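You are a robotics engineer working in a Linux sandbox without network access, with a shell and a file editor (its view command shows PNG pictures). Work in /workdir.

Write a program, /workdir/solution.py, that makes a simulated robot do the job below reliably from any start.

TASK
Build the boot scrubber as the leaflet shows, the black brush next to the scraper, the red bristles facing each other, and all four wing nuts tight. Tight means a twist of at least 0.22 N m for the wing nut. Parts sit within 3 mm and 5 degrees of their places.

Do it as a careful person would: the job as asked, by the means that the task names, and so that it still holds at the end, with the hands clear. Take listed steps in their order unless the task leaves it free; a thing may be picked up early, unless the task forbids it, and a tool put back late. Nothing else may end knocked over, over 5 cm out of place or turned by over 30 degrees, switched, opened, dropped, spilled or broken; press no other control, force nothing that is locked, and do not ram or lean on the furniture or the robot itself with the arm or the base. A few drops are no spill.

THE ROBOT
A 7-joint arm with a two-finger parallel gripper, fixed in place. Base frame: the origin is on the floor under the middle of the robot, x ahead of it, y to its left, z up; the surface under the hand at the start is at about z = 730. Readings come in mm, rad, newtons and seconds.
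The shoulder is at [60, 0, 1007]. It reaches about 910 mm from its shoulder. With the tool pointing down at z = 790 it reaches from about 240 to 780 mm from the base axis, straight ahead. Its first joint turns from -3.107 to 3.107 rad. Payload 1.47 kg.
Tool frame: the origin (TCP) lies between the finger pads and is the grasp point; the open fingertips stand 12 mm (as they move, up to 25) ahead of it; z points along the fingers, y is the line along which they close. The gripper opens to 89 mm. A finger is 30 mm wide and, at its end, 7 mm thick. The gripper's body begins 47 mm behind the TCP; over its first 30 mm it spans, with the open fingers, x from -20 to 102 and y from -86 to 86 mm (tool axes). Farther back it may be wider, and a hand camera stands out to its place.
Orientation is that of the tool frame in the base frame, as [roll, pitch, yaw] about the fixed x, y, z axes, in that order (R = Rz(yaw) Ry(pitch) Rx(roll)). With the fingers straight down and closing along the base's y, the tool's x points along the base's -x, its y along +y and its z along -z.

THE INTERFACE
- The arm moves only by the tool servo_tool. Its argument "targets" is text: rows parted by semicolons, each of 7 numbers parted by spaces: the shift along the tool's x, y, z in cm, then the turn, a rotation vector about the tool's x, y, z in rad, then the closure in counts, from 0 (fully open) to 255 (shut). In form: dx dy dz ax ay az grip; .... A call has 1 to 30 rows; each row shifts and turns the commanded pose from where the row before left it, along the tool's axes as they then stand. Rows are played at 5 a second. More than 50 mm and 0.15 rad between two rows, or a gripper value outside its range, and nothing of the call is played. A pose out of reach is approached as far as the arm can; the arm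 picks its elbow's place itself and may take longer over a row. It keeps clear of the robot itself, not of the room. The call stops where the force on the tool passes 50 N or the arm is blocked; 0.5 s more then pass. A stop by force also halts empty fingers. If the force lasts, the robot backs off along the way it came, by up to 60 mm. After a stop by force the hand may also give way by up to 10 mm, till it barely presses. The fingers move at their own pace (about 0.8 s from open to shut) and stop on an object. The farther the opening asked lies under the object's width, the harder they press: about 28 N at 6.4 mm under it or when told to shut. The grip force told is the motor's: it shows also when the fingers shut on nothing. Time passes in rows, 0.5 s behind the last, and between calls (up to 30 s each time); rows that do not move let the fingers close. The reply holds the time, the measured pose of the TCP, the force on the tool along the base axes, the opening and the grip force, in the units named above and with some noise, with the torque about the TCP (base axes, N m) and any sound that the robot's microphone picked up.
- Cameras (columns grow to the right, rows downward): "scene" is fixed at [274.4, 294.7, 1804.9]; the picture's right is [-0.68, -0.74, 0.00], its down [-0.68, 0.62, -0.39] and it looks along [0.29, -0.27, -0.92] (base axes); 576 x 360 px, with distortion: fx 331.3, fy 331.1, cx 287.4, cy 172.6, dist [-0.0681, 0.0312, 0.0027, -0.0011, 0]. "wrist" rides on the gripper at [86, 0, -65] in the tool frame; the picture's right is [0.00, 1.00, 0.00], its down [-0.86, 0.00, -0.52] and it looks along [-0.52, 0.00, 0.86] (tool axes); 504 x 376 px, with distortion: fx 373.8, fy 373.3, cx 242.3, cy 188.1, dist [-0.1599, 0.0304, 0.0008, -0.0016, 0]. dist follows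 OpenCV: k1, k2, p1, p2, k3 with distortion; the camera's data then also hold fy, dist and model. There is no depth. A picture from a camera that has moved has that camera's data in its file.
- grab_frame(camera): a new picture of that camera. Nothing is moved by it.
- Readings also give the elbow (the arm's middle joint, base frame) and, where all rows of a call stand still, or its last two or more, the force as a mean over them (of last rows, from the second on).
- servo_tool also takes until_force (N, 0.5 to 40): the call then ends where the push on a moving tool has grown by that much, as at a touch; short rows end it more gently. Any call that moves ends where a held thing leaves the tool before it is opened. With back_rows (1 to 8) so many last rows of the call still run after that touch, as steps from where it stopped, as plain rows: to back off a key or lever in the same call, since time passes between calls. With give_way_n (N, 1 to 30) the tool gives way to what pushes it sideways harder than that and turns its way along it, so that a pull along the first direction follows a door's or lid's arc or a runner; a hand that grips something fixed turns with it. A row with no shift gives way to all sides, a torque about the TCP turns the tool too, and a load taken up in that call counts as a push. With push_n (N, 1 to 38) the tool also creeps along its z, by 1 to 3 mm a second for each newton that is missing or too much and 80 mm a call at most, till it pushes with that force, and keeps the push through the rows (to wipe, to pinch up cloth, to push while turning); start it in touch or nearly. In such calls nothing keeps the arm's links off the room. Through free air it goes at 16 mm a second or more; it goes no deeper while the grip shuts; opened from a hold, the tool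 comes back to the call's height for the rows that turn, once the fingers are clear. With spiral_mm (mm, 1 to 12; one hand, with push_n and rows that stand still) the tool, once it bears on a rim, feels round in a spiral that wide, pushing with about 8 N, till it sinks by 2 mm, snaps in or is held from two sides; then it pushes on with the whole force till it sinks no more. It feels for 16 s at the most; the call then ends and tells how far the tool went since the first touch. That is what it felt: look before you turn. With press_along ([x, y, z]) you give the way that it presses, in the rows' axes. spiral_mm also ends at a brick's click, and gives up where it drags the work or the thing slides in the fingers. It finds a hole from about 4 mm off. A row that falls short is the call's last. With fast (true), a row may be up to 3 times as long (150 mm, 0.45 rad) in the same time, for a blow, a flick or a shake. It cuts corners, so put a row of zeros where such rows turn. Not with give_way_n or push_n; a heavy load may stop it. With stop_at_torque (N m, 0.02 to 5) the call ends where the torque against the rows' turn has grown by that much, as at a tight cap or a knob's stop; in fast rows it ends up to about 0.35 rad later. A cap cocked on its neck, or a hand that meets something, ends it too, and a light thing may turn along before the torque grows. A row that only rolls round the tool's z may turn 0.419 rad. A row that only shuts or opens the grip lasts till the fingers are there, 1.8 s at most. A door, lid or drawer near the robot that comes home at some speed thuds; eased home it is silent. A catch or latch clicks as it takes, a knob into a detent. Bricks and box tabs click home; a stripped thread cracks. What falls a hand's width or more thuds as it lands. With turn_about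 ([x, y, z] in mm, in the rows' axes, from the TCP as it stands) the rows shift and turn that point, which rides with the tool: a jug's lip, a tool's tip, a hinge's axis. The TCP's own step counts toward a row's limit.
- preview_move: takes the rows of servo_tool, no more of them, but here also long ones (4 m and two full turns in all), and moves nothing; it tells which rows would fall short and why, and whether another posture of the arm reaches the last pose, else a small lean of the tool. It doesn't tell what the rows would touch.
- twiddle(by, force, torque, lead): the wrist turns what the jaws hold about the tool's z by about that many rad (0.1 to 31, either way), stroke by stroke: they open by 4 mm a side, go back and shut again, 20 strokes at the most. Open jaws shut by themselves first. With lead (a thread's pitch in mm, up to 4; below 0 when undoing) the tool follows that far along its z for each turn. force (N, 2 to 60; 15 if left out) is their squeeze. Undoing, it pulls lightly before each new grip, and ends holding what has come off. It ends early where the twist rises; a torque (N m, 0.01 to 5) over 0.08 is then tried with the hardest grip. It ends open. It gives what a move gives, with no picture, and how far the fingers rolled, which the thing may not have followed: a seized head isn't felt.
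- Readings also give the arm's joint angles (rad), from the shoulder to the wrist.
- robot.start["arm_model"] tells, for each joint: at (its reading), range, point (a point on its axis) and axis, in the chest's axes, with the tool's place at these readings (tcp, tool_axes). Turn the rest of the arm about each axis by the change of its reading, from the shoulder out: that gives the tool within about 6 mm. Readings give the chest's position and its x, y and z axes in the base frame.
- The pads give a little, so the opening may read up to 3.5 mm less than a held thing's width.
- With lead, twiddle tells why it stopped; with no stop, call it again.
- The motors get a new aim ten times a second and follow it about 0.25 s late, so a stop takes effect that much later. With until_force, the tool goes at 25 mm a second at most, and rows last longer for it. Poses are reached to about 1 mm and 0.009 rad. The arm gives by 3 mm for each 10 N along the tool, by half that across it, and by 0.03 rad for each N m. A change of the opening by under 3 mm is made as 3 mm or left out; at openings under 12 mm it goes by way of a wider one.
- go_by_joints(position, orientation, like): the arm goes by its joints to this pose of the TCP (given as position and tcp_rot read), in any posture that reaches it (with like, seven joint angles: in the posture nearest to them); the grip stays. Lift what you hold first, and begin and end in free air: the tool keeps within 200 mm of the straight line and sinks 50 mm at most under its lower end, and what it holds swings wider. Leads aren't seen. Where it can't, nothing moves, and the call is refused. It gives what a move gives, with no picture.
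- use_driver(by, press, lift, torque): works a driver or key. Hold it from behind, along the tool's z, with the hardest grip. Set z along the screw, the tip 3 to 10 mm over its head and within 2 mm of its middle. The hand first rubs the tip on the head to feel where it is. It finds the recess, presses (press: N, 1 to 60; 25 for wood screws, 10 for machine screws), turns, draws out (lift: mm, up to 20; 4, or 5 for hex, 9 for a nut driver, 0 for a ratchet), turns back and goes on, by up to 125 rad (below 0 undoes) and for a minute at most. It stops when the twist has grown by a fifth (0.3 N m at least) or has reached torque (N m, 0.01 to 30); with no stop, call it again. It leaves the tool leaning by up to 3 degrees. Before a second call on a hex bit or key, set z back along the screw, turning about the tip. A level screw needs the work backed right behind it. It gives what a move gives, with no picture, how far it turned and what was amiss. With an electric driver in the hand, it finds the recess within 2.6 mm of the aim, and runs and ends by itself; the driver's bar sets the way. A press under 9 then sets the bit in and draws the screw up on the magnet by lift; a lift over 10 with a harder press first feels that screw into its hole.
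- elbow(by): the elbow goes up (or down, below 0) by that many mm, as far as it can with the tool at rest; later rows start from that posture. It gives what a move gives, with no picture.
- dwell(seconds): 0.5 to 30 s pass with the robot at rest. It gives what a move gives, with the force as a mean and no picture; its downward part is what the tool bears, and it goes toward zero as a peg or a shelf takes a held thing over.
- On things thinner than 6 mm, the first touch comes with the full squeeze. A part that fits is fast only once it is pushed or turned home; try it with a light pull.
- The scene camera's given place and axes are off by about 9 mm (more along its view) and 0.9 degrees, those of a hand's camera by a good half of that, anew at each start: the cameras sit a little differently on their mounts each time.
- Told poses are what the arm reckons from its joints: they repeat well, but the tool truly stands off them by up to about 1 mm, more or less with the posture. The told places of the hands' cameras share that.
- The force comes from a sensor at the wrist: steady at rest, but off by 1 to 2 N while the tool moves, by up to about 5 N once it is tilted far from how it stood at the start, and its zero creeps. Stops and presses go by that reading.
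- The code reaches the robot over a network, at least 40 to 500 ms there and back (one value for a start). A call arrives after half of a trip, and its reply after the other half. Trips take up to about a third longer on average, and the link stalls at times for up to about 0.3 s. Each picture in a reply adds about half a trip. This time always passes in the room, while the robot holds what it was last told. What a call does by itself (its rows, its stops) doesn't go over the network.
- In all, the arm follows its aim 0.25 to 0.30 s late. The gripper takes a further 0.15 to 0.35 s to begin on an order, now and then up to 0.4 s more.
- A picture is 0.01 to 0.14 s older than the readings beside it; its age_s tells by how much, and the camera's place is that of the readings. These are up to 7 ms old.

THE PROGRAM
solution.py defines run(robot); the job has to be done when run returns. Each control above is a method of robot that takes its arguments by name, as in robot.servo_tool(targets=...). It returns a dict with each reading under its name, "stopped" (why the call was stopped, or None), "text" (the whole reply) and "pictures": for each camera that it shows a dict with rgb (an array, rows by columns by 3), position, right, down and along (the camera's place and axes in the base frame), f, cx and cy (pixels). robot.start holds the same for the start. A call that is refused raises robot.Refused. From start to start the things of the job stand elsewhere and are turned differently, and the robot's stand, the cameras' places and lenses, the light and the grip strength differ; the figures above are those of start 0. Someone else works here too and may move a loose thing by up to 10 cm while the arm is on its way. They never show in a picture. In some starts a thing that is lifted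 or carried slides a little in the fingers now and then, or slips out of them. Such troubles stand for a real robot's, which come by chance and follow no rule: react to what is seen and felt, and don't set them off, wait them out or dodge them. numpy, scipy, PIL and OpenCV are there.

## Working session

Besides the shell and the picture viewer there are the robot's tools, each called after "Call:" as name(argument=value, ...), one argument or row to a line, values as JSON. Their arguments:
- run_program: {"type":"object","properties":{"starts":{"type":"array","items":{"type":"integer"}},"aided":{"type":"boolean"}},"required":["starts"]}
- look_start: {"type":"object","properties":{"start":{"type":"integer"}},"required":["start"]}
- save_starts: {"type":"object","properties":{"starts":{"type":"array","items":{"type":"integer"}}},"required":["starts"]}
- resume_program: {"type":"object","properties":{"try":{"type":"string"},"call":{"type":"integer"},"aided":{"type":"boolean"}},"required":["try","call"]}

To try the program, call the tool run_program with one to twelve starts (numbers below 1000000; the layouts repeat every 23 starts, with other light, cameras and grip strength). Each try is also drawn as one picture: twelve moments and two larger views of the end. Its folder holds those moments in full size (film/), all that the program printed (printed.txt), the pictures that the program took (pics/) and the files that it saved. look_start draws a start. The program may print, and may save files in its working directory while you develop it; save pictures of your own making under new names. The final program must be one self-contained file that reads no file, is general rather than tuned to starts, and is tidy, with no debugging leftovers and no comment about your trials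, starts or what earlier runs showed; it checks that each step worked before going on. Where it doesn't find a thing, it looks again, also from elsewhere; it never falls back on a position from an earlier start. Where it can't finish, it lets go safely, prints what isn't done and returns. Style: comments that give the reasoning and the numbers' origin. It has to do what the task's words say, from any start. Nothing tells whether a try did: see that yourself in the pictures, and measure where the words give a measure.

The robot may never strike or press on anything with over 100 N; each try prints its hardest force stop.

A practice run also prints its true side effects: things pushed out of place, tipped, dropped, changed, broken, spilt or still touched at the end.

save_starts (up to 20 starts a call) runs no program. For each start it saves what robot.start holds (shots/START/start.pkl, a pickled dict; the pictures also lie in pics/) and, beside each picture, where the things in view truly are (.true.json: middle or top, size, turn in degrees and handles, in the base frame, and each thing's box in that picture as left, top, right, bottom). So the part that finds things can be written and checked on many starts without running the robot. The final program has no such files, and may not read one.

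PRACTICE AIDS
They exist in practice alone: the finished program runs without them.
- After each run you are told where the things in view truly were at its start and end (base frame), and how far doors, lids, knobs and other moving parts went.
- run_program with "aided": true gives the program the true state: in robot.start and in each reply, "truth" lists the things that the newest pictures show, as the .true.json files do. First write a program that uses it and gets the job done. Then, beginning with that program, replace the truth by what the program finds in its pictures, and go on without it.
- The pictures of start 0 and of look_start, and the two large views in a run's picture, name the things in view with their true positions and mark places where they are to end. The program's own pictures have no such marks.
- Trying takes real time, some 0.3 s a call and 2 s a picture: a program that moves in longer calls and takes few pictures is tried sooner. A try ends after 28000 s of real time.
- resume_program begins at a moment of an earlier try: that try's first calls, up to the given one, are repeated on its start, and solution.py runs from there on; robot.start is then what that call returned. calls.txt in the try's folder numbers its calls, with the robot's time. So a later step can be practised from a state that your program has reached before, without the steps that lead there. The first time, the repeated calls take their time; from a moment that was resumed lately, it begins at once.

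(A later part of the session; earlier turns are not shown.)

```bash
cd /workdir; cat > dev/lib0.py <<'E'
import numpy as np, cv2, pickle
from scipy.spatial.transform import Rotation as Rot
np.set_printoptions(precision=2,suppress=True,linewidth=160)
DOWN=np.diag([1.,-1.,-1.])
def rod(ax,a):
    K=np.array([[0,-ax[2],ax[1]],[ax[2],0,-ax[0]],[-ax[1],ax[0],0]])
    return np.eye(3)+np.sin(a)*K+(1-np.cos(a))*K@K
def Rz(a): return rod([0,0,1],np.radians(a))
def Ry(a): return rod([0,1,0],np.radians(a))
def Rx(a): return rod([1,0,0],np.radians(a))
def rv(R): return Rot.from_matrix(R).as_rotvec()
def ori(yaw,tilt=0): return Rz(yaw)@Ry(-tilt)@DOWN   # tilt>0: camera side up
CAM=np.array([86,0,-65.]); LOOK=np.array([-.5157,0,.8568])
class Kin:
    def __init__(s,start):
        m=start['arm_model']; c=np.array(start['chest position']); C=np.array(start['chest axes']).T
        s.q0=np.array(m['at']); s.rng=np.array(m['range'])
        s.pt=np.array(m['point'])@C.T+c; s.ax=np.array(m['axis'])@C.T; s.ax/=np.linalg.norm(s.ax,axis=1)[:,None]
        s.tcp=C@np.array(m['tcp'])+c; s.T=C@np.array(m['tool_axes']).T
    def fk(s,q):
        R=np.eye(3);t=np.zeros(3);P=[];A=[]
        for i in range(7):
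            P.append(R@s.pt[i]+t);A.append(R@s.ax[i])
            Ri=rod(s.ax[i],q[i]-s.q0[i]); t=t+R@(s.pt[i]-Ri@s.pt[i]); R=R@Ri
        return R@s.tcp+t,R@s.T,np.array(P),np.array(A)
    def ik(s,p,R,q,n=30):
        q=np.array(q,float)
        for it in range(n):
            pp,RR,P,A=s.fk(q)
            e=np.r_[(p-pp)/300,rv(R@RR.T)]
            if np.linalg.norm(e)<1e-4 and it>2: break
            J=np.vstack([np.cross(A,pp-P).T/300,A.T])
            J=np.vstack([J,[0,0,.03,0,0,0,0]]); e=np.r_[e,-.03*q[2]]
            dq=np.linalg.solve(J.T@J+1e-4*np.eye(7),J.T@e)
            q+=dq*min(1,.4/np.abs(dq).max())
        return q,np.linalg.norm(e[:6])*300
class Arm:
    def __init__(s,robot,start=None):
        s.r=robot; s.grip=0; s.take(robot.start); s.n=0
        s.kin=Kin(robot.start if 'arm_model' in robot.start else pickle.load(open('/workdir/shots/0/start.pkl','rb')))
    def take(s,rep):
        s.rep=rep
        if 'position' in rep:
            s.p=np.array(rep['position'],float); s.R=Rot.from_euler('xyz',rep['tcp_rot']).as_matrix(); s.q=np.array(rep['joint angles'])
            s.f=np.array(rep['wrist_force']); s.w=rep['grip_width']
        return rep
    def path(s,p,R,step,astep):
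        p=np.array(p,float); z0,z1=s.R[:,2],R[:,2]; c=np.cross(z0,z1); n=np.linalg.norm(c)
        sw=c/n*np.arctan2(n,z0@z1) if n>1e-9 else np.zeros(3)
        Q=(Rot.from_rotvec(sw).as_matrix()@s.R).T@R; tw=np.arctan2(Q[1,0],Q[0,0])
        q=s.q
        for t in (.33,.66,1): q,_=s.kin.ik(s.p+(p-s.p)*t,Rot.from_rotvec(sw*t).as_matrix()@s.R,q)
        tw=(q[6]+tw+np.pi)%(2*np.pi)-np.pi-q[6]
        n=int(max(1,np.ceil(np.linalg.norm(p-s.p)/step),np.ceil(np.hypot(np.linalg.norm(sw),tw)/astep)))
        return [(s.p+(p-s.p)*t,Rot.from_rotvec(sw*t).as_matrix()@s.R@rod([0,0,1],tw*t)) for t in np.arange(n+1)/n]
    def rows(s,path):
        return [[*(a[1].T@(b[0]-a[0])/10),*rv(a[1].T@b[1]),s.grip] for a,b in zip(path,path[1:])]
    def txt(s,rows): return '; '.join(' '.join('%.4f'%v for v in r[:6])+' %d'%r[6] for r in rows)
    def play(s,rows,**k):
        for i in range(0,len(rows),30):
            rep=s.take(s.r.servo_tool(targets=s.txt(rows[i:i+30]),**k))
            if rep['stopped']: print('STOP',rep['stopped']); break
        return rep
    def go(s,p,R=None,step=45,astep=.14,**k):
        R=s.R if R is None else R
        rep=s.play(s.rows(s.path(p,R,step,astep)),**k)
        if not rep['stopped'] and np.linalg.norm(s.p-p)>3: print('SHORT',p,s.p,s.q)
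        return rep
    def look(s,target,dist,yaw,tilt=0,name=None):
        R=ori(yaw,tilt); p=np.array(target)-R@(CAM+dist*LOOK)
        s.go(p,R)
        if name: return s.snap(name)
    def setgrip(s,g):
        s.grip=g; return s.play([[0,0,0,0,0,0,g]])
    def snap(s,name,cam='wrist'):
        rep=s.r.grab_frame(camera=cam); rep['pose']=(s.p,s.R,s.w,s.q)
        pickle.dump(rep,open(name+'.pkl','wb'))
        return rep
    def say(s,*a): print(*a,'p',s.p,'f',s.f,'t',s.rep['wrist_torque'],'w',s.w,s.rep['gripper_force'],s.rep['stopped'],[l for l in s.rep['text'].split('\n') if l.split(':')[0] not in ('clock','position','tcp_rot','wrist_force','wrist_torque','grip_width','gripper_force','joint angles','elbow','chest position','chest axes',"joints allow a turn about the tool's z of")])
E
cat dev/lib0.py > solution.py; cat >> solution.py <<'E'
def run(robot):
    a=Arm(robot)
    B=[685,-9,750]
    a.go([500,-100,1000],ori(0)); print(a.q)
    k=0
    for T,d,yaw,tilt in [(B,330,0,0),(B,330,0,25),(B,330,60,10),(B,330,130,-10),(B,330,-130,0),(B,330,-60,20),
                         ([630,-95,790],170,-90,0),([630,-95,790],170,0,0),([630,80,790],170,0,0),([630,80,790],170,90,0),([770,80,790],190,130,0),([770,-95,790],190,-130,0),
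                         ([590,-9,750],230,0,10),([590,-9,750],230,-130,0),([590,-9,750],230,130,0),
                         ([620,-309,760],270,-100,10),([620,-309,760],250,140,0),([600,-309,760],250,0,0),([780,-290,760],270,140,0),([690,-181,750],250,90,20),
                         ([450,-323,738],150,0,0),([450,-323,738],150,-90,20),([450,-323,738],150,90,0),([460,-230,738],150,0,25),
                         ([550,280,760],200,0,0),([550,280,760],200,-120,0),([680,240,760],270,-90,10),([680,240,760],270,90,20)]:
        R=ori(yaw,tilt); p=np.array(T)-R@(CAM+d*LOOK)
        z=max(p[2],a.p[2],900)
        a.go([*a.p[:2],z]); a.go([*p[:2],z],R); a.go(p,R); a.snap('v%02d'%k); print(k,a.p,a.q); k+=1
    a.go([*a.p[:2],900]); a.go([420,-100,900],ori(0))
    for g in (0,50,100,150,200,230,255):
        a.setgrip(g); a.snap('g%03d'%g); a.say(g)
    for g in (255,200,100,0):
        a.setgrip(g); a.go([400,-100,775]); a.go([400,-100,730],step=3,until_force=3); a.say('touch',g)
        a.play([[0,0,0,0,0,0,g]]*3); a.say('rest'); a.go([400,-100,775])
E
```

```text
(no output)
```

Call:
run_program(
  starts=[0],
)

```text
start 0: the program ran to its end; ended at 252 s after 152 calls; force stops 1, the hardest at 50 N; side effects: none; picture: runs/005_start0/film.png
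truly, at the start (base frame, mm): black sole brush middle [802.0, -286.0, 760.0], turned 32.0 degrees; brown sole brush middle [706.0, -309.0, 760.0], turned -90.0 degrees; brown sole brush middle [634.0, -309.0, 760.0], turned -90.0 degrees; mud scraper middle [573.0, -309.0, 766.0], turned -90.0 degrees; side brush middle [698.0, 337.0, 758.0], turned -90.0 degrees; clamp strip middle [698.0, 163.0, 751.0], turned -90.0 degrees; side brush middle [698.0, 245.0, 758.0], turned -90.0 degrees; clamp strip middle [698.0, -181.0, 751.0], turned -90.0 degrees; spacer tube middle [552.0, 324.0, 759.0], turned -169.0 degrees; spacer tube middle [533.0, 290.0, 759.0], turned -90.0 degrees; spacer tube middle [524.0, 27.0, 759.0], turned -95.0 degrees; spacer tube middle [571.0, 246.0, 759.0], turned -4.0 degrees; wing nut middle [432.0, -208.0, 738.0], turned 16.0 degrees; wing nut middle [483.0, -239.0, 739.0], turned 168.0 degrees; wing nut middle [449.0, -323.0, 738.0], turned 27.0 degrees; wing nut middle [467.0, -380.0, 738.0], turned -81.0 degrees
truly, at the end (base frame, mm): black sole brush middle [802.0, -286.0, 760.0], turned 32.0 degrees; brown sole brush middle [706.0, -309.0, 760.0], turned -90.0 degrees; brown sole brush middle [634.0, -309.0, 760.0], turned -90.0 degrees; mud scraper middle [573.0, -309.0, 766.0], turned -90.0 degrees; side brush middle [698.0, 337.0, 758.0], turned -90.0 degrees; clamp strip middle [698.0, 163.0, 751.0], turned -90.0 degrees; side brush middle [698.0, 245.0, 758.0], turned -90.0 degrees; clamp strip middle [698.0, -181.0, 751.0], turned -90.0 degrees; spacer tube middle [552.0, 324.0, 759.0], turned -169.0 degrees; spacer tube middle [533.0, 290.0, 759.0], turned -90.0 degrees; spacer tube middle [524.0, 27.0, 759.0],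 turned -95.0 degrees; spacer tube middle [571.0, 246.0, 759.0], turned -4.0 degrees; wing nut middle [467.0, -380.0, 738.0], turned -81.0 degrees; boot scrubber job board middle [653.0, -9.0, 742.0], turned -90.0 degrees; scrubber base middle [673.0, -9.0, 788.0], turned -90.0 degrees
ol passed its limit at 50 N (the readings are from after the stop); the commanded pose is now the measured one']
rest p [ 400.1 -100.5  754.7] f [ 0.4 -0.2  0.2] t [0.05, 0.02, 0.0] w 0.0 0.1 None ['mean force: [0.54, -0.09, 0.11]', 'stops so far: 1, the hardest at 50 N']
STOP stopped in row 9: the force on the tool changed by as much as was asked; the commanded pose now lies on the row's line, as far along as the tool got
touch 200 p [ 400.  -100.1  755.3] f [0.  0.1 0.6] t [0.02, 0.01, 0.0] w 18.8 0.1 stopped in row 9: the force on the tool changed by as much as was asked; the commanded pose now lies on the row's line, as far along as the tool got ['stops so far: 1, the hardest at 50 N', "stopped in row 9: the force on the tool changed by as much as was asked; the commanded pose now lies on the row's line, as far along as the tool got"]
rest p [ 400.  -100.1  755.3] f [ 0.3 -0.2  0. ] t [0.02, -0.01, 0.0] w 18.8 0.0 None ['mean force: [0.29, -0.04, 0.12]', 'stops so far: 1, the hardest at 50 N']
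STOP stopped in row 10: the force on the tool changed by as much as was asked; the commanded pose now lies on the row's line, as far along as the tool got
touch 100 p [ 400.3 -100.4  752.3] f [0.2 0.3 0.6] t [-0.02, 0.02, 0.0] w 54.1 0.2 stopped in row 10: the force on the tool changed by as much as was asked; the commanded pose now lies on the row's line, as far along as the tool got ['stops so far: 1, the hardest at 50 N', "stopped in row 10: the force on the tool changed by as much as was asked; the commanded pose now lies on the row's line, as far along as the tool got"]
rest p [ 400.2 -100.3  752.3] f [ 0.4 -0.2  0.2] t [-0.01, 0.0, 0.01] w 54.1 0.1 None ['mean force: [0.56, -0.28, 0.26]', 'stops so far: 1, the hardest at 50 N']
STOP stopped in row 13: the force on the tool changed by as much as was asked; the commanded pose now lies on the row's line, as far along as the tool got
touch 0 p [ 400.5 -100.   742.1] f [0.1 0.  0.6] t [-0.01, 0.04, -0.02] w 88.8 0.1 stopped in row 13: the force on the tool changed by as much as was asked; the commanded pose now lies on the row's line, as far along as the tool got ['stops so far: 1, the hardest at 50 N', "stopped in row 13: the force on the tool changed by as much as was asked; the commanded pose now lies on the row's line, as far along as the tool got"]
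rest p [ 400.5 -100.1  742.1] f [0.  0.3 0.5] t [-0.01, -0.01, -0.01] w 88.8 0.0 None ['mean force: [0.14, 0.17, 0.46]', 'stops so far: 1, the hardest at 50 N']
```

```bash
cd /workdir; cut -c1-330 runs/005_start0/printed.txt | head -52; cat > dev/mont.py <<'E'
import sys,pickle,cv2,numpy as np,glob
def load(f):
    if f.endswith('.pkl'):
        d=pickle.load(open(f,'rb')); return list(d['pictures'].values())[0]['rgb'][:,:,::-1].copy()
    return cv2.imread(f)
fs=sys.argv[3:]; nc=int(sys.argv[1]); sc=float(sys.argv[2])
ims=[]
for f in fs:
    im=load(f); im=cv2.resize(im,(int(504*sc),int(376*sc)),interpolation=cv2.INTER_CUBIC if sc>1 else cv2.INTER_AREA)
    cv2.putText(im,f.split('/')[-1][:-4],(3,16),0,.55,(0,255,255),1); ims.append(im)
while len(ims)%nc: ims.append(ims[0]*0)
cv2.imwrite('/workdir/pics/t.png',np.vstack([np.hstack(ims[i:i+nc]) for i in range(0,len(ims),nc)]))
E
python3 dev/mont.py 3 1.15 runs/005_start0/v0[0-9].pkl runs/005_start0/v1[0-1].pkl
```

```text
[-0.3  -0.08  0.07  2.04  0.    1.19 -0.23]
SHORT [np.float64(769.181), np.float64(-9.0), np.float64(1000.7)] [738.8 -17.  999.8] [-0.04  1.01  0.08  0.41 -0.07  1.72 -0.01]
SHORT [769.18  -9.   967.74] [739.4 -16.5 997.6] [-0.04  1.    0.08  0.43 -0.07  1.71 -0.01]
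0 [739.4 -16.5 997.6] [-0.04  1.    0.08  0.43 -0.07  1.71 -0.01]
1 [669.7  -8.3 983.4] [-0.1   0.18  0.09  1.94 -0.01  0.59 -0.01]
2 [707.6  29.9 979.2] [-0.19  0.57  0.27  1.27  0.01  1.22 -1.02]
3 [607.   84.4 950.4] [-0.17  0.25  0.42  1.82 -0.3   1.03 -1.89]
4 [630.9 -74.1 967.9] [ 0.02  0.36 -0.18  1.57  0.07  1.21  2.09]
5 [687.5 -12.8 983.9] [ 0.13  0.41 -0.06  1.51 -0.33  1.08  1.26]
6 [630.9 -97.4 871.2] [-0.12  0.46 -0.06  1.71  0.03  0.97  1.38]
7 [631.6 -95.1 871.3] [-0.29  0.47  0.15  1.71 -0.08  0.98 -0.11]
8 [630.9  80.7 870.3] [-0.04  0.46  0.22  1.72 -0.12  0.98  0.22]
9 [630.8  82.  871.4] [-0.27  0.5   0.49  1.72 -0.27  0.99 -1.25]
10 [762.2  90.  887.7] [-0.02  1.11  0.48  0.61 -0.44  1.48 -2.02]
11 [ 763.8 -104.1  888. ] [-0.13  1.19 -0.09  0.41  0.09  1.55  2.1 ]
SHORT [np.float64(599.1828926980756), np.float64(-9.0), 900] [748.3 -95.4 900.3] [-0.14  1.42  0.02 -0.05 -0.02  1.77  1.91]
SHORT [599.18  -9.   885.72] [748.6 -93.9 900.6] [-0.14  1.41  0.02 -0.05 -0.02  1.77  1.88]
12 [748.6 -93.9 900.6] [-0.14  1.41  0.02 -0.05 -0.02  1.77  1.88]
SHORT [np.float64(569.0380532605122), np.float64(-33.981475334553), np.float64(900.6)] [747.3 -93.1 901. ] [-0.13  1.42  0.02 -0.07 -0.02  1.78  1.89]
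SHORT [569.04 -33.98 882.06] [746.1 -93.2 900.6] [-0.13  1.43  0.02 -0.08 -0.02  1.78  1.88]
13 [746.1 -93.2 900.6] [-0.13  1.43  0.02 -0.08 -0.02  1.78  1.88]
SHORT [np.float64(569.0380532605122), np.float64(15.981475334552997), np.float64(900.6)] [745.5 -97.9 901.3] [-0.14  1.4   0.02 -0.02 -0.02  1.77  1.67]
SHORT [569.04  15.98 882.06] [743.5 -96.1 901.7] [-0.14  1.42  0.02 -0.06 -0.02  1.79  1.6 ]
14 [743.5 -96.1 901.7] [-0.14  1.42  0.02 -0.06 -0.02  1.79  1.6 ]
SHORT [np.float64(615.91123890922), np.float64(-332.1885164389013), np.float64(933.0538377358483)] [ 729.1 -126.2  933.6] [-0.18  1.37  0.02 -0.07 -0.04  1.85  1.56]
SHORT [ 615.91 -332.19  933.05] [ 726.2 -134.6  933.5] [-0.19  1.37  0.01 -0.07 -0.04  1.85  1.54]
15 [ 726.2 -134.6  933.5] [-0.19  1.37  0.01 -0.07 -0.04  1.85  1.54]
SHORT [np.float64(587.1175422791179), np.float64(-281.4083418542053), np.float64(933.5)] [ 723.3 -140.2  934.4] [-0.2   1.36  0.01 -0.05 -0.04  1.86  1.4 ]
SHORT [ 587.12 -281.41  909.2 ] [ 720.9 -145.   934. ] [-0.21  1.36  0.02 -0.06 -0.04  1.87  1.25]
16 [ 720.9 -145.   934. ] [-0.21  1.36  0.02 -0.06 -0.04  1.87  1.25]
SHORT [np.float64(642.925), np.float64(-309.0), np.float64(934.0)] [ 716.3 -160.5  934.9] [-0.23  1.36  0.02 -0.07 -0.04  1.87  1.09]
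SHORT [ 642.92 -309.    909.2 ] [ 713.8 -168.2  934.2] [-0.24  1.36  0.02 -0.05 -0.04  1.87  1.02]
17 [ 713.8 -168.2  934.2] [-0.24  1.36  0.02 -0.05 -0.04  1.87  1.02]
SHORT [np.float64(739.2165598927887), np.float64(-255.7786304478983), np.float64(934.2)] [ 725.  -212.8  934. ] [-0.32  1.17  0.09  0.31 -0.1   1.67 -0.95]
SHORT [ 739.22 -255.78  926.34] [ 725.4 -216.9  932.8] [-0.32  1.09  0.03  0.46 -0.04  1.6  -1.17]
18 [ 725.4 -216.9  932.8] [-0.32  1.09  0.03  0.46 -0.04  1.6  -1.17]
19 [ 689.8 -191.4  903.5] [-0.52  0.91  0.22  0.89  0.15  1.48 -1.96]
20 [ 441.8 -323.2  801.1] [-0.54  0.35 -0.16  2.11  0.08  0.69 -0.75]
21 [ 449.4 -293.8  794.4] [-0.3   0.28 -0.29  2.32 -0.55  0.42  1.49]
22 [ 450.7 -331.8  802.4] [-0.61  0.38 -0.09  2.06  0.05  0.71 -2.32]
23 [ 425.6 -231.3  792.1] [-0.42  0.13 -0.11  2.55  1.23  0.24 -1.7 ]
24 [567.5 281.  865.1] [-0.04  0.56  0.66  1.7  -0.39  1.01  0.75]
25 [541.7 264.2 865.5] [ 0.18  0.39  0.36  1.85 -0.18  0.93  2.72]
26 [680.2 217.3 932.8] [ 0.24  0.81  0.3   0.97 -0.37  1.47  2.08]
27 [680.9 231.6 933.8] [-0.4   0.92  1.08  1.29 -0.5   1.18 -1.01]
0 p [419.6 -99.4 900.3] f [ 0.1 -0.1 -0.3] t [0.02, 0.02, -0.01] w 88.8 0.1 None ['mean force: [0.14, -0.07, -0.37]']
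50 p [419.6 -99.4 900.3] f [ 0.3  0.1 -0.4] t [-0.01, 0.05, -0.01] w 71.9 0.2 None ['mean force: [0.13, -0.08, -0.38]']
100 p [419.6 -99.4 900.3] f [ 0.3 -0.2 -0.3] t [0.02, 0.05, -0.01] w 54.1 0.0 None ['mean force: [0.19, -0.08, -0.38]']
150 p [419.6 -99.4 900.3] f [ 0.1 -0.2 -0.5] t [0.03, 0.02, -0.01] w 37.0 0.0 None ['mean force: [0.18, -0.12, -0.41]']
200 p [419.6 -99.4 900.3] f [ 0.1 -0.4 -0.5] t [0.05, 0.03, -0.01] w 18.8 0.0 None ['mean force: [0.19, -0.13, -0.44]']
230 p [419.6 -99.4 900.3] f [ 0.2 -0.1 -0.5] t [0.02, 0.04, -0.01] w 7.9 0.0 None ['mean force: [0.19, -0.18, -0.47]']
255 p [419.6 -99.4 900.3] f [ 0.3 -0.3 -0.4] t [0.05, 0.05, -0.01] w 0.0 22.8 None ['mean force: [0.19, -0.19, -0.43]']
```

View /workdir/pics/t.png

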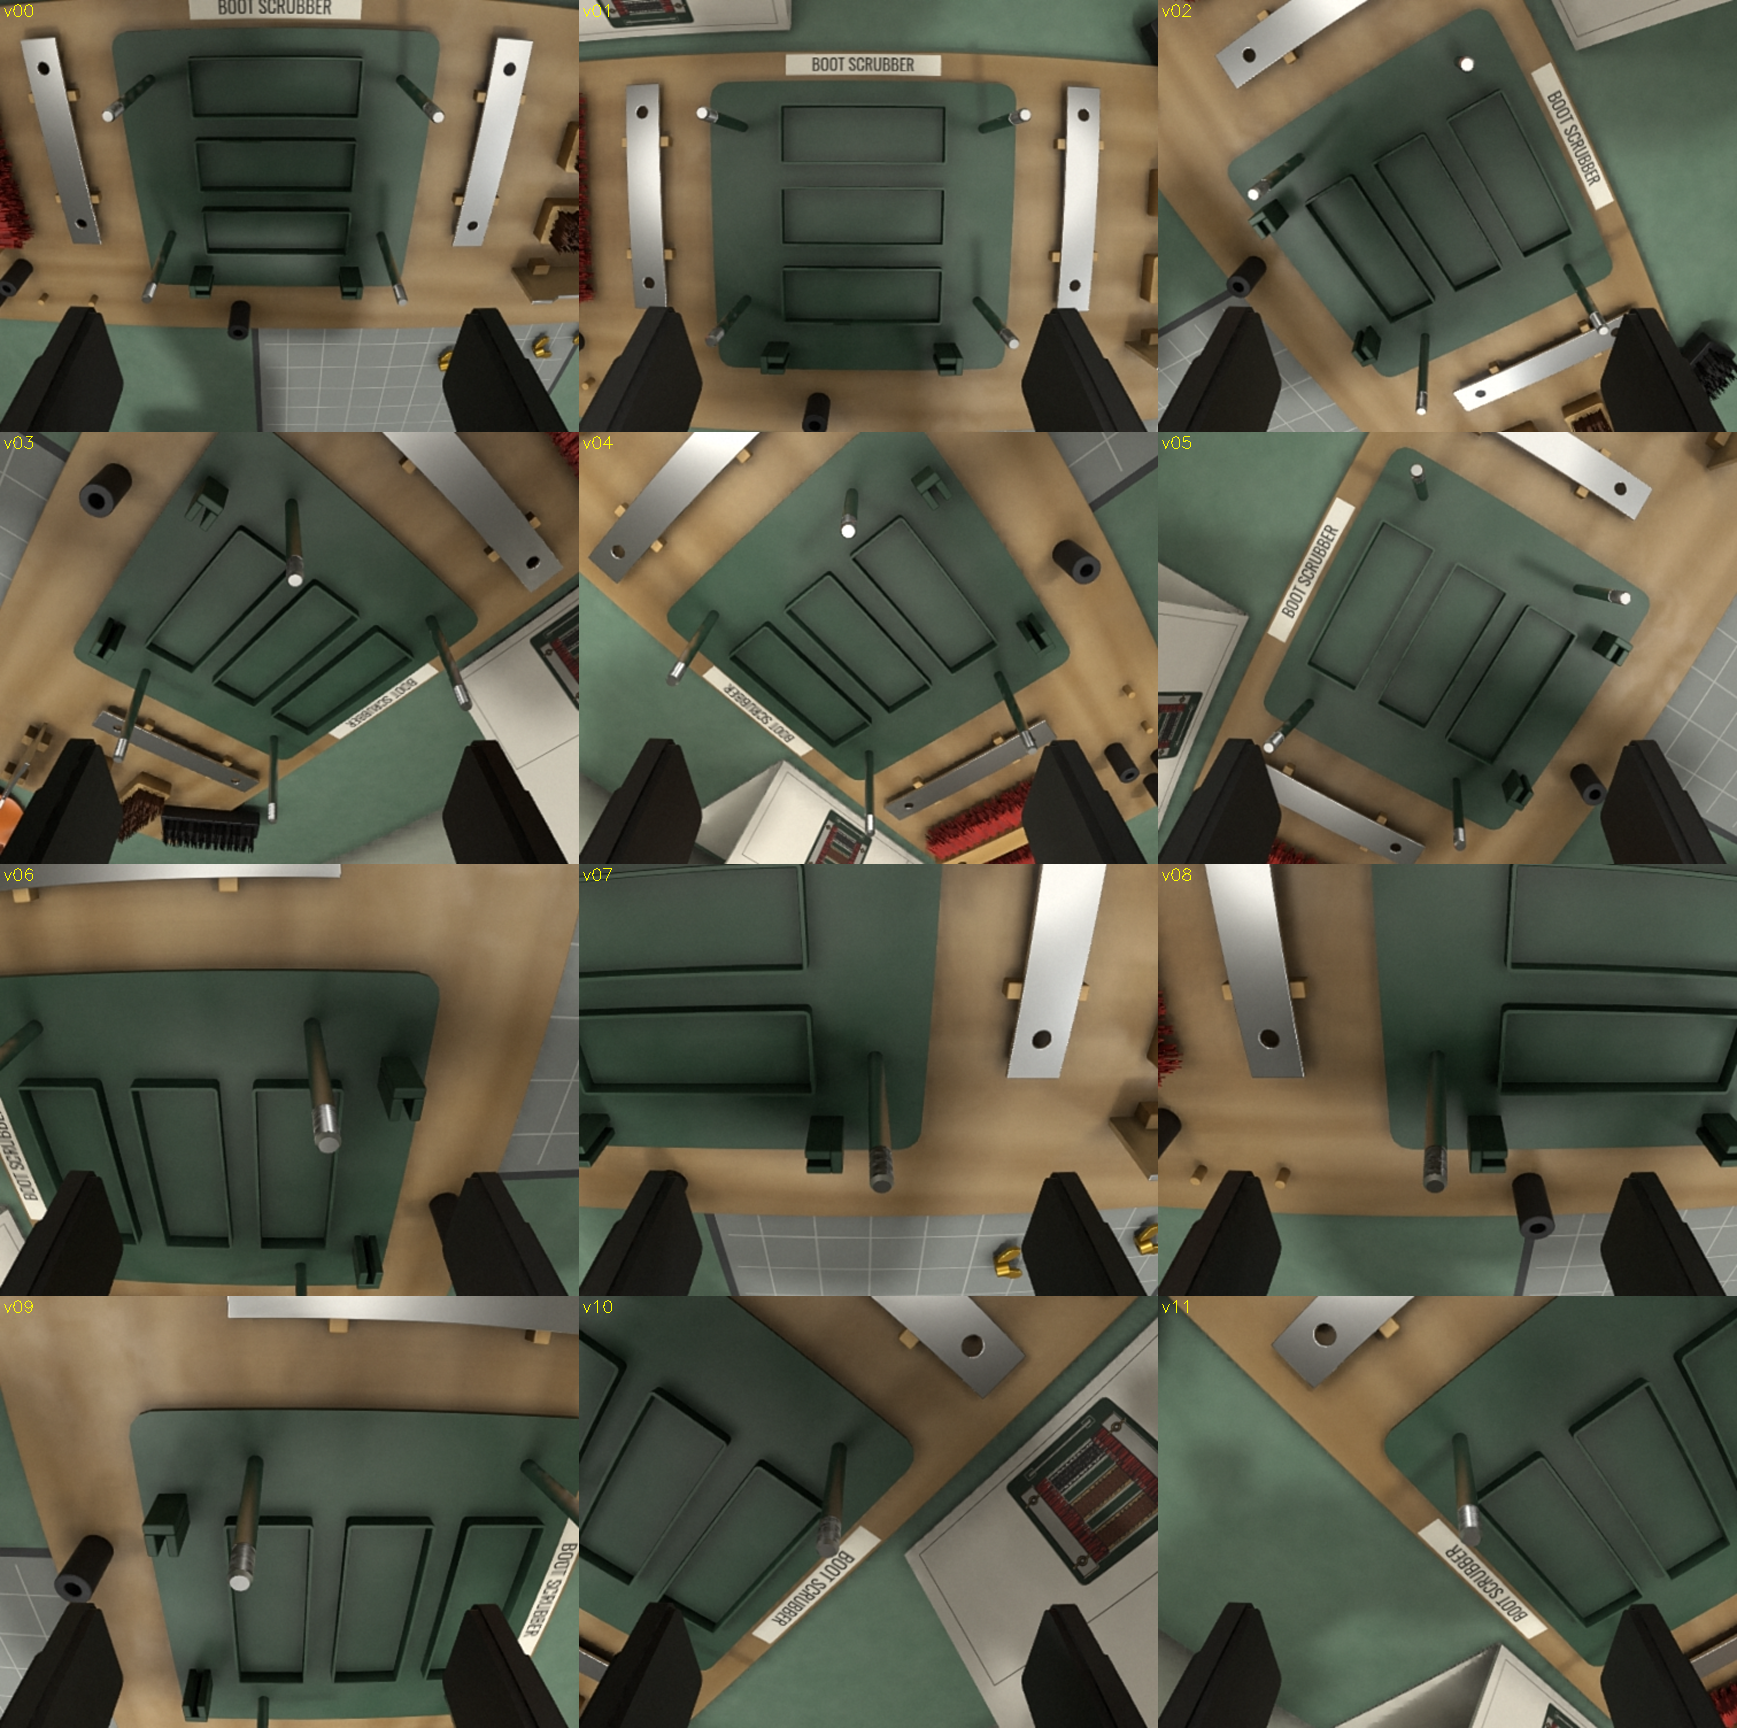

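```bash
cd /workdir; cut -c1-400 runs/005_start0/printed.txt | sed -n 53,55p; python3 dev/mont.py 3 1.15 runs/005_start0/v1[6,8,9].pkl runs/005_start0/v2[0-7].pkl runs/005_start0/g200.pkl; python3 - <<'E'
import pickle
for f in ('v00','g000'):
    d=pickle.load(open(f'/workdir/runs/005_start0/{f}.pkl','rb')); print({k:v for k,v in d['pictures']['wrist'].items() if k!='rgb'}, d['pose'])
E
```

```text
STOP stopped in row 9: the force on the tool passed its limit at 50 N (the readings are from after the stop); the commanded pose is now the measured one
touch 255 p [ 400.2 -100.5  754.7] f [0.5 0.3 0.4] t [0.0, 0.04, 0.0] w 0.0 0.0 stopped in row 9: the force on the tool passed its limit at 50 N (the readings are from after the stop); the commanded pose is now the measured one ['stops so far: 1, the hardest at 50 N', 'stopped in row 9: the force on the tool passed its limit at 50 N (the readings are from after the stop); the commanded pose is now
rest p [ 400.1 -100.5  754.7] f [ 0.4 -0.2  0.2] t [0.05, 0.02, 0.0] w 0.0 0.1 None ['mean force: [0.54, -0.09, 0.11]', 'stops so far: 1, the hardest at 50 N']
{'position': array([ 826.4,  -17.8, 1062.8]), 'right': array([ 5.0e-04, -1.0e+00, -6.5e-03]), 'down': array([-0.8558, -0.0039,  0.5174]), 'along': array([-0.5174,  0.0054, -0.8558]), 'f': 373.8, 'cx': 242.3, 'cy': 188.1, 'fy': 373.3, 'dist': array([-0.1599,  0.0304,  0.0008, -0.0016,  0.    ]), 'model': 'radial', 'age_s': 0.035} (array([739.4, -16.5, 997.6]), array([[ 1.        , -0.        ,  0.        ],
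       [ 0.        , -0.99998945,  0.00459264],
       [-0.        , -0.00459264, -0.99998945]]), 88.8, array([-0.045,  1.005,  0.082,  0.426, -0.065,  1.712, -0.01 ]))
{'position': array([ 506.9, -100.4,  964.8]), 'right': array([-0.0013, -1.    , -0.005 ]), 'down': array([-0.8547, -0.0015,  0.5192]), 'along': array([-0.5192,  0.005 , -0.8547]), 'f': 373.8, 'cx': 242.3, 'cy': 188.1, 'fy': 373.3, 'dist': array([-0.1599,  0.0304,  0.0008, -0.0016,  0.    ]), 'model': 'radial', 'age_s': 0.052} (array([419.6, -99.4, 900.3]), array([[ 0.999996  , -0.00200717, -0.0019928 ],
       [-0.00199999, -0.99999153,  0.00359664],
       [-0.002     , -0.00359264, -0.99999155]]), 88.8, array([-1.3  , -0.422,  0.986,  2.471,  0.435,  0.963, -0.614]))
```

View /workdir/pics/t.png

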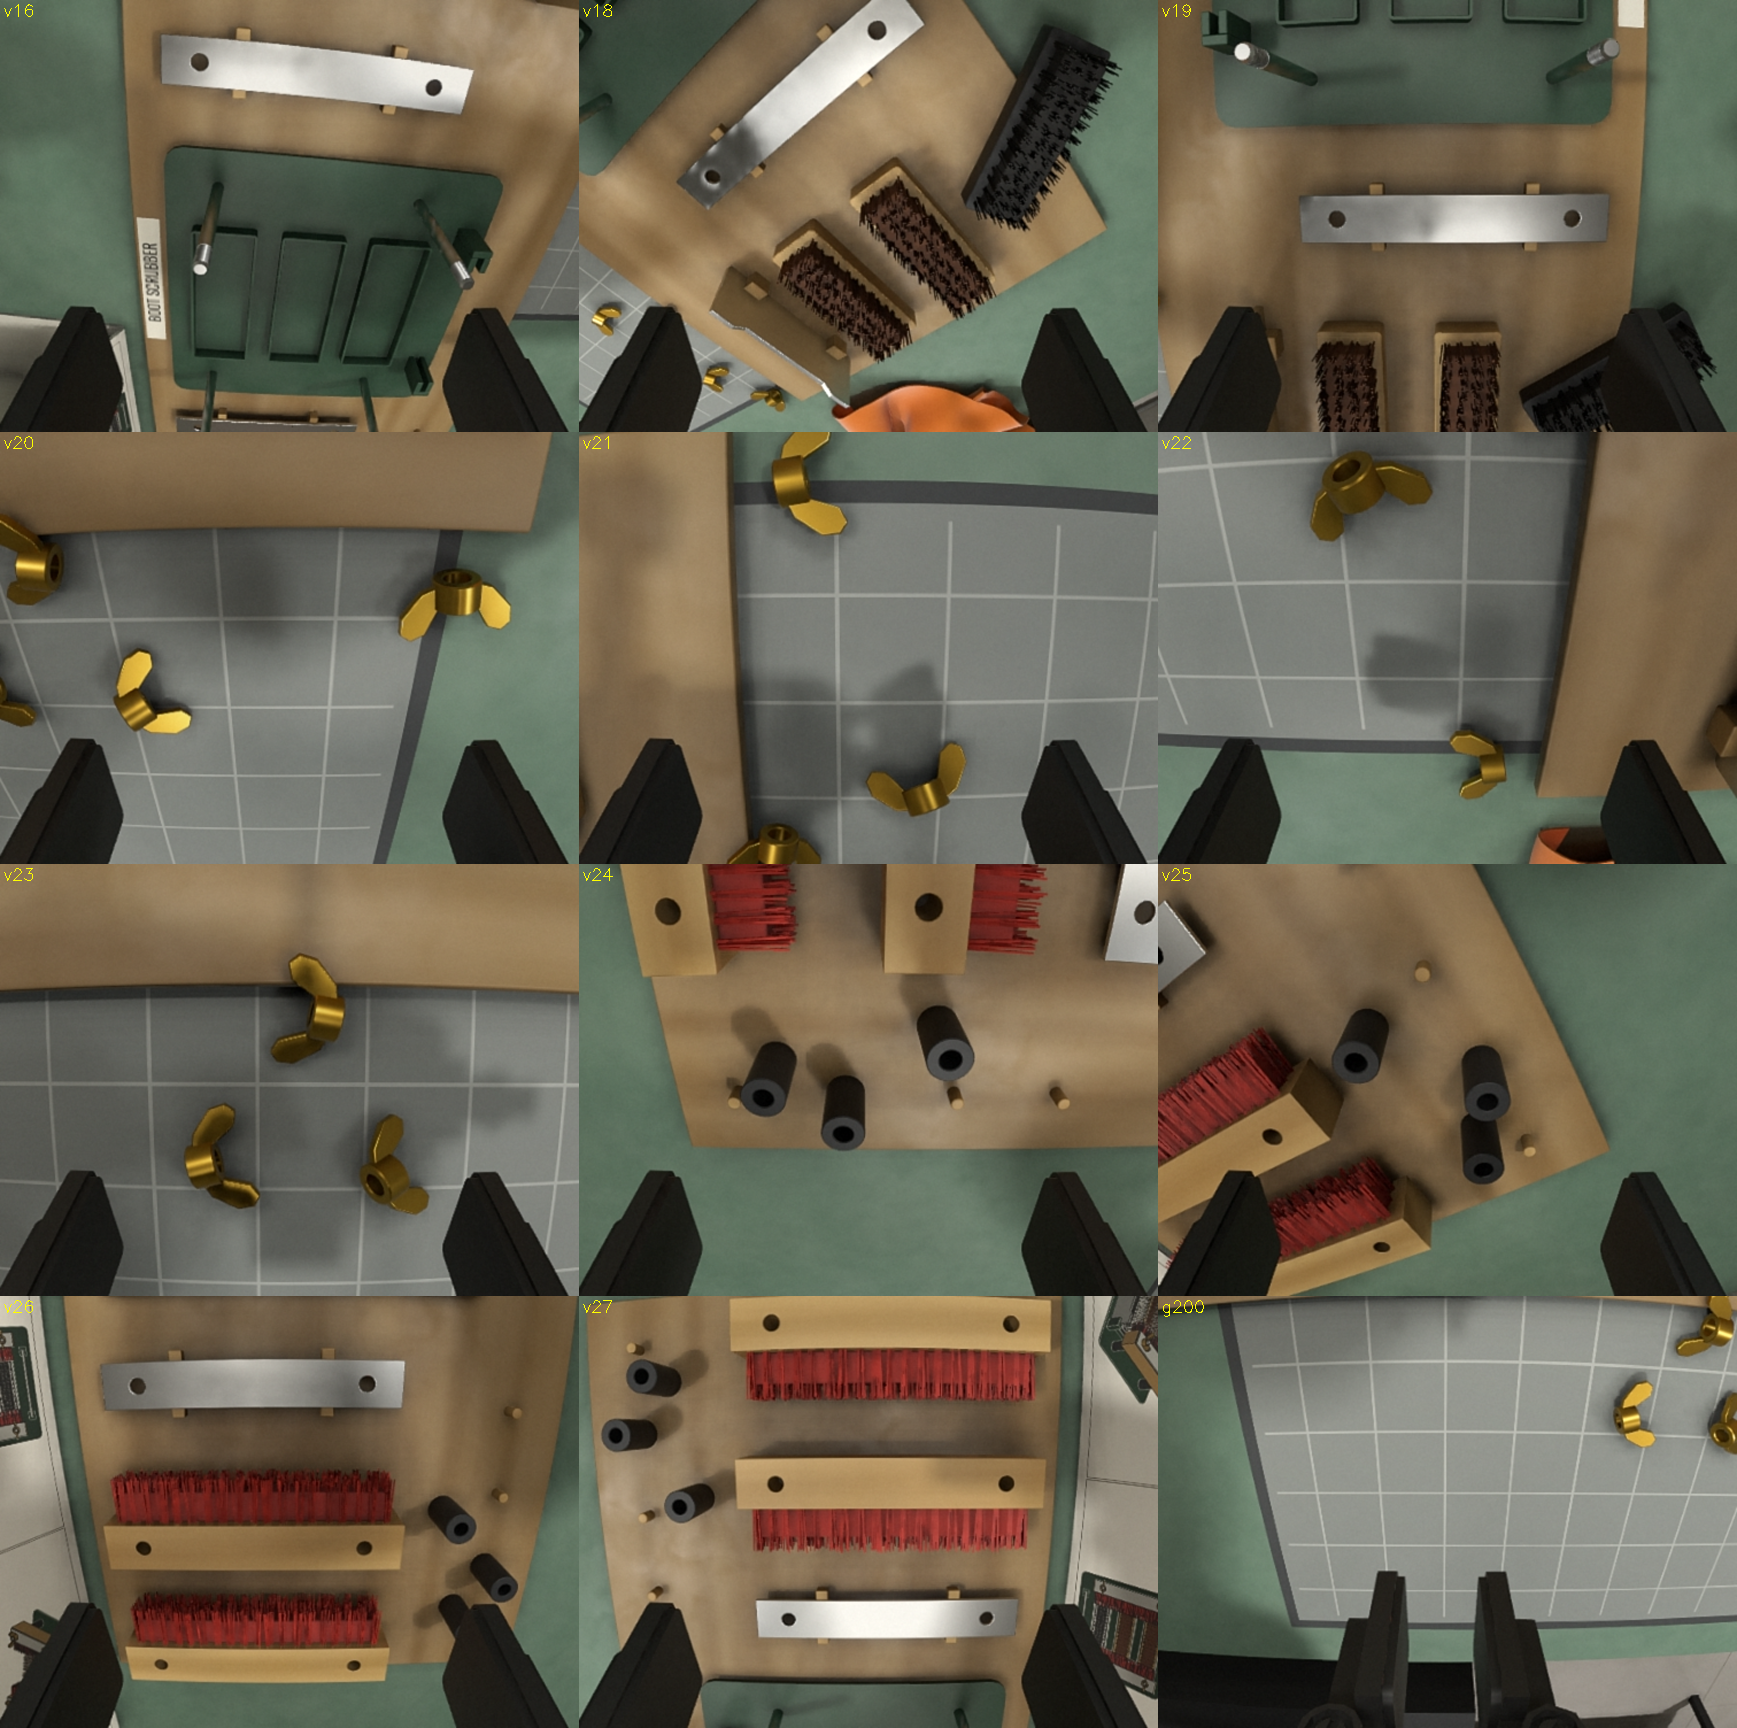

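```bash
cd /workdir; python3 - <<'E'
import sys; sys.path.insert(0,'dev')
from lib0 import *
import glob
s=pickle.load(open('shots/0/start.pkl','rb')); k=Kin(s)
N=np.array([[0,1,0],[-.8568,0,-.5157],[-.5157,0,.8568]]).T
for f in sorted(glob.glob('runs/005_start0/[vg]*.pkl'))[::2]:
    d=pickle.load(open(f,'rb')); c=d['pictures']['wrist']; p,R,w,q=d['pose']
    C=np.array([c['right'],c['down'],c['along']]).T
    pf,Rf,_,_=k.fk(q)
    print(f[-8:],R.T@(c['position']-p),1000*rv(R.T@C@N.T),'fk',pf-p,1000*rv(R.T@Rf),Rf.T@(c['position']-pf),1000*rv(Rf.T@C@N.T))
for i in range(8):
    s=pickle.load(open(f'shots/{i}/start.pkl','rb'));c=s['pictures']['wrist'];R=Rot.from_euler('xyz',s['tcp_rot']).as_matrix();C=np.array([c['right'],c['down'],c['along']]).T
    print(R.T@(c['position']-s['position']),1000*rv(R.T@C@N.T))
E
```

```text
g000.pkl [ 87.17   0.59 -64.68] [ 1.43 -2.09 -0.7 ] fk [-0.13  0.01 -0.24] [1.64 1.07 1.26] [ 87.37   0.39 -64.82] [-0.21 -3.16 -1.96]
g100.pkl [ 87.07   0.59 -64.68] [ 1.41 -2.09 -0.66] fk [-0.13  0.01 -0.24] [1.64 1.07 1.26] [ 87.27   0.39 -64.82] [-0.24 -3.16 -1.92]
g200.pkl [ 87.07   0.59 -64.68] [ 1.41 -2.09 -0.66] fk [-0.13  0.01 -0.24] [1.64 1.07 1.26] [ 87.27   0.39 -64.82] [-0.24 -3.16 -1.92]
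g255.pkl [ 87.07   0.59 -64.68] [ 1.36 -2.09 -0.69] fk [-0.13  0.01 -0.24] [1.64 1.07 1.26] [ 87.27   0.39 -64.82] [-0.28 -3.16 -1.95]
/v01.pkl [ 86.97   0.92 -63.57] [-0.19 -4.51  0.37] fk [-0.   -0.52 -0.71] [-1.53 -1.58 -0.14] [ 87.18   0.51 -64.34] [ 1.34 -2.93  0.51]
/v03.pkl [ 84.14   1.18 -64.45] [-1.5  -1.09  0.48] fk [-0.37  0.88 -0.01] [-1.56  0.56 -1.12] [ 83.28   1.09 -64.25] [ 0.06 -1.66  1.61]
/v05.pkl [ 87.46   0.01 -63.61] [-1.5  -3.49 -0.26] fk [0.01 0.48 0.23] [ 0.11  0.11 -0.05] [ 87.77   0.25 -63.24] [-1.62 -3.6  -0.21]
/v07.pkl [ 87.11   0.7  -64.76] [ 0.49 -2.88  0.14] fk [-0.18  0.55 -0.7 ] [ 0.1  -1.15 -1.1 ] [ 87.21   1.34 -65.56] [ 0.39 -1.74  1.24]
/v09.pkl [ 85.6    0.28 -64.4 ] [ 0.1  -0.36 -0.52] fk [0.27 0.65 0.54] [-2.81  0.04 -0.75] [ 84.95   0.26 -63.85] [ 2.91 -0.4   0.23]
/v11.pkl [ 86.47  -1.26 -64.69] [-0.43 -3.03  0.52] fk [-0.49 -0.09 -0.28] [-0.05  0.72 -0.35] [ 86.14  -1.54 -64.91] [-0.37 -3.74  0.87]
/v13.pkl [ 86.77  -1.12 -65.1 ] [-1.95 -1.83 -0.55] fk [-0.05  0.83  0.52] [-0.05 -0.32 -2.44] [ 87.48  -1.3  -64.61] [-1.9  -1.51  1.89]
/v15.pkl [ 87.23  -1.07 -65.07] [-1.33 -2.74  0.29] fk [-0.03  0.56 -0.37] [-2.43 -1.48  0.44] [ 87.69  -1.06 -65.56] [ 1.1  -1.26 -0.16]
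/v17.pkl [ 87.47  -0.51 -64.79] [-2.3  -3.57  0.29] fk [-0.63 -0.51  0.47] [-2.36 -0.94  1.07] [ 87.11  -1.22 -64.44] [ 0.06 -2.62 -0.78]
/v19.pkl [ 85.24   1.11 -65.86] [-2.01 -0.35  0.46] fk [-0.01 -0.09 -0.33] [-0.83  1.44  1.18] [ 85.54   1.07 -66.01] [-1.18 -1.79 -0.71]
/v21.pkl [ 86.87  -0.88 -65.02] [ 0.83 -1.81 -1.76] fk [ 0.35  0.81 -0.33] [ 0.51  0.59 -3.38] [ 87.78  -0.27 -65.  ] [ 0.33 -2.4   1.62]
/v23.pkl [ 87.28   0.2  -64.69] [ 0.52 -3.7   1.06] fk [-0.38  0.21 -0.09] [ 0.1  -0.87  0.76] [ 87.6    0.34 -64.69] [ 0.42 -2.83  0.3 ]
/v25.pkl [ 86.38  -0.93 -65.25] [-1.35 -3.56 -0.75] fk [-0.07  0.22  0.72] [-0.31 -1.11 -0.3 ] [ 86.45  -1.05 -64.63] [-1.04 -2.44 -0.44]
/v27.pkl [ 85.31   1.07 -65.14] [ 0.85 -1.75  0.26] fk [-0.21 -0.09 -0.65] [ 1.81 -0.6  -0.17] [ 85.58   1.18 -65.78] [-0.96 -1.15  0.43]
[ 85.3   -0.93 -64.7 ] [ 0.64  0.   -1.24]
[ 87.47   0.87 -64.67] [ 0.84 -0.55 -0.97]
[ 84.8    0.47 -64.8 ] [ 0.82 -2.02 -0.65]
[ 87.2   -1.94 -64.6 ] [-0.05  0.09 -0.18]
[ 84.8   -0.09 -65.  ] [-1.4 -1.3 -3.3]
[ 87.07   1.2  -64.77] [-0.78 -0.69 -0.28]
[ 84.8   -0.35 -65.  ] [-1.21 -1.17 -1.78]
[ 85.77   1.08 -64.67] [-0.54 -1.59  1.  ]
```

```bash
cd /workdir; cat > dev/cam0.py <<'E'
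from lib0 import *
class View:
    def __init__(s,pic,mount=np.zeros(6)):
        s.rgb=pic['rgb']; s.pic=pic
        C=np.array([pic['right'],pic['down'],pic['along']]).T; U,_,V=np.linalg.svd(C); s.C0=U@V; s.c0=np.array(pic['position'],float)
        s.K=np.array([[pic['f'],0,pic['cx']],[0,pic['fy'],pic['cy']],[0,0,1]]); s.d=np.array(pic['dist'],float); s.set(mount)
    def set(s,m): s.c=s.c0+s.C0@m[:3]; s.C=s.C0@Rot.from_rotvec(m[3:]).as_matrix()
    def proj(s,P):
        Q=(np.asarray(P,float)-s.c)@s.C; x,y=Q[...,0]/Q[...,2],Q[...,1]/Q[...,2]; r=x*x+y*y; k1,k2,p1,p2,k3=s.d
        g=1+r*(k1+r*(k2+r*k3))
        return np.stack([s.K[0,0]*(x*g+2*p1*x*y+p2*(r+2*x*x))+s.K[0,2],s.K[1,1]*(y*g+p1*(r+2*y*y)+2*p2*x*y)+s.K[1,2]],-1)
    def ray(s,uv):
        uv=np.asarray(uv,float); n=cv2.undistortPointsIter(uv.reshape(-1,1,2),s.K,s.d,None,None,(3,30,1e-7)).reshape(uv.shape)
        return np.concatenate([n,np.ones_like(n[...,:1])],-1)@s.C.T
    def hit(s,uv,z):
        r=s.ray(uv); return s.c+r*((z-s.c[2])/r[...,2:])
    def ortho(s,x0,x1,y0,y1,z,res):
        X,Y=np.meshgrid(np.arange(x1,x0,-res),np.arange(y1,y0,-res),indexing='ij')
        uv=s.proj(np.stack([X,Y,X*0+z],-1)).astype(np.float32)
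        return cv2.remap(s.rgb,uv[...,0],uv[...,1],cv2.INTER_CUBIC)
def load(f,m=np.zeros(6)):
    d=pickle.load(open(f,'rb')); v=View(d['pictures']['wrist'],m); v.pose=d.get('pose'); return v
E
cat > dev/sfm.py <<'E'
from cam0 import *
import glob,itertools,sys
from scipy.optimize import least_squares
V=[load(f) for f in sorted(glob.glob(sys.argv[1]+'/v*.pkl'))]
sift=cv2.SIFT_create(contrastThreshold=.02); F=[]
for v in V:
    g=cv2.cvtColor(v.rgb,cv2.COLOR_RGB2GRAY); m=np.full(g.shape,255,np.uint8); m[255:,:120]=0; m[255:,370:]=0
    k,d=sift.detectAndCompute(g,m); F.append((np.array([p.pt for p in k])-.25,d))
M=[]
def tri(a,b,ua,ub):
    ra,rb=a.ray(ua),b.ray(ub); ra/=np.linalg.norm(ra,axis=1)[:,None]; rb/=np.linalg.norm(rb,axis=1)[:,None]
    n=np.cross(ra,rb); nn=np.linalg.norm(n,axis=1); d=(n@(b.c-a.c))/nn
    t=(np.cross(b.c-a.c,rb)*n).sum(1)/nn**2
    return d,a.c+ra*t[:,None],nn
for i,j in itertools.combinations(range(len(V)),2):
    mm=[m for m,n in cv2.BFMatcher().knnMatch(F[i][1],F[j][1],k=2) if m.distance<.7*n.distance]
    if len(mm)<4: continue
    ua=F[i][0][[m.queryIdx for m in mm]]; ub=F[j][0][[m.trainIdx for m in mm]]
    d,P,nn=tri(V[i],V[j],ua,ub); ok=(abs(d)<15)&(P[:,2]>700)&(P[:,2]<860)&(nn>.15)
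    if ok.sum()>3: M.append((i,j,ua[ok],ub[ok]))
def res(m):
    for v in V: v.set(m*[1,1,1,.01,.01,.01])
    return np.concatenate([tri(V[i],V[j],a,b)[0] for i,j,a,b in M])
r=least_squares(res,np.zeros(6),loss='cauchy',f_scale=.5); e=res(r.x)
print(len(M),len(e),r.x,np.percentile(abs(e),[25,50,75]))
np.save(sys.argv[1]+'/mount.npy',r.x*[1,1,1,.01,.01,.01])
E
cd dev; python3 sfm.py ../runs/005_start0; python3 - <<'E'
from cam0 import *
m=np.load('../runs/005_start0/mount.npy')
ims=[load(f'../runs/005_start0/v{i:02d}.pkl',m).ortho(540,820,-149,131,745,.4) for i in (1,5)]
for im in ims:
    for k in range(0,700,50): cv2.line(im,(k,0),(k,8),(255,255,0)); cv2.line(im,(0,k),(8,k),(255,255,0))
cv2.imwrite('../pics/t.png',(np.hstack(ims)[:,:,::-1]*1.4).clip(0,255))
E
```

```text
105 1045 [-0.28  0.01  1.23 -0.13 -0.77 -0.21] [0.15 0.35 1.22][ WARN:0@0.255] global loadsave.cpp:1063 imwrite_ Unsupported depth image for selected encoder is fallbacked to CV_8U.
```

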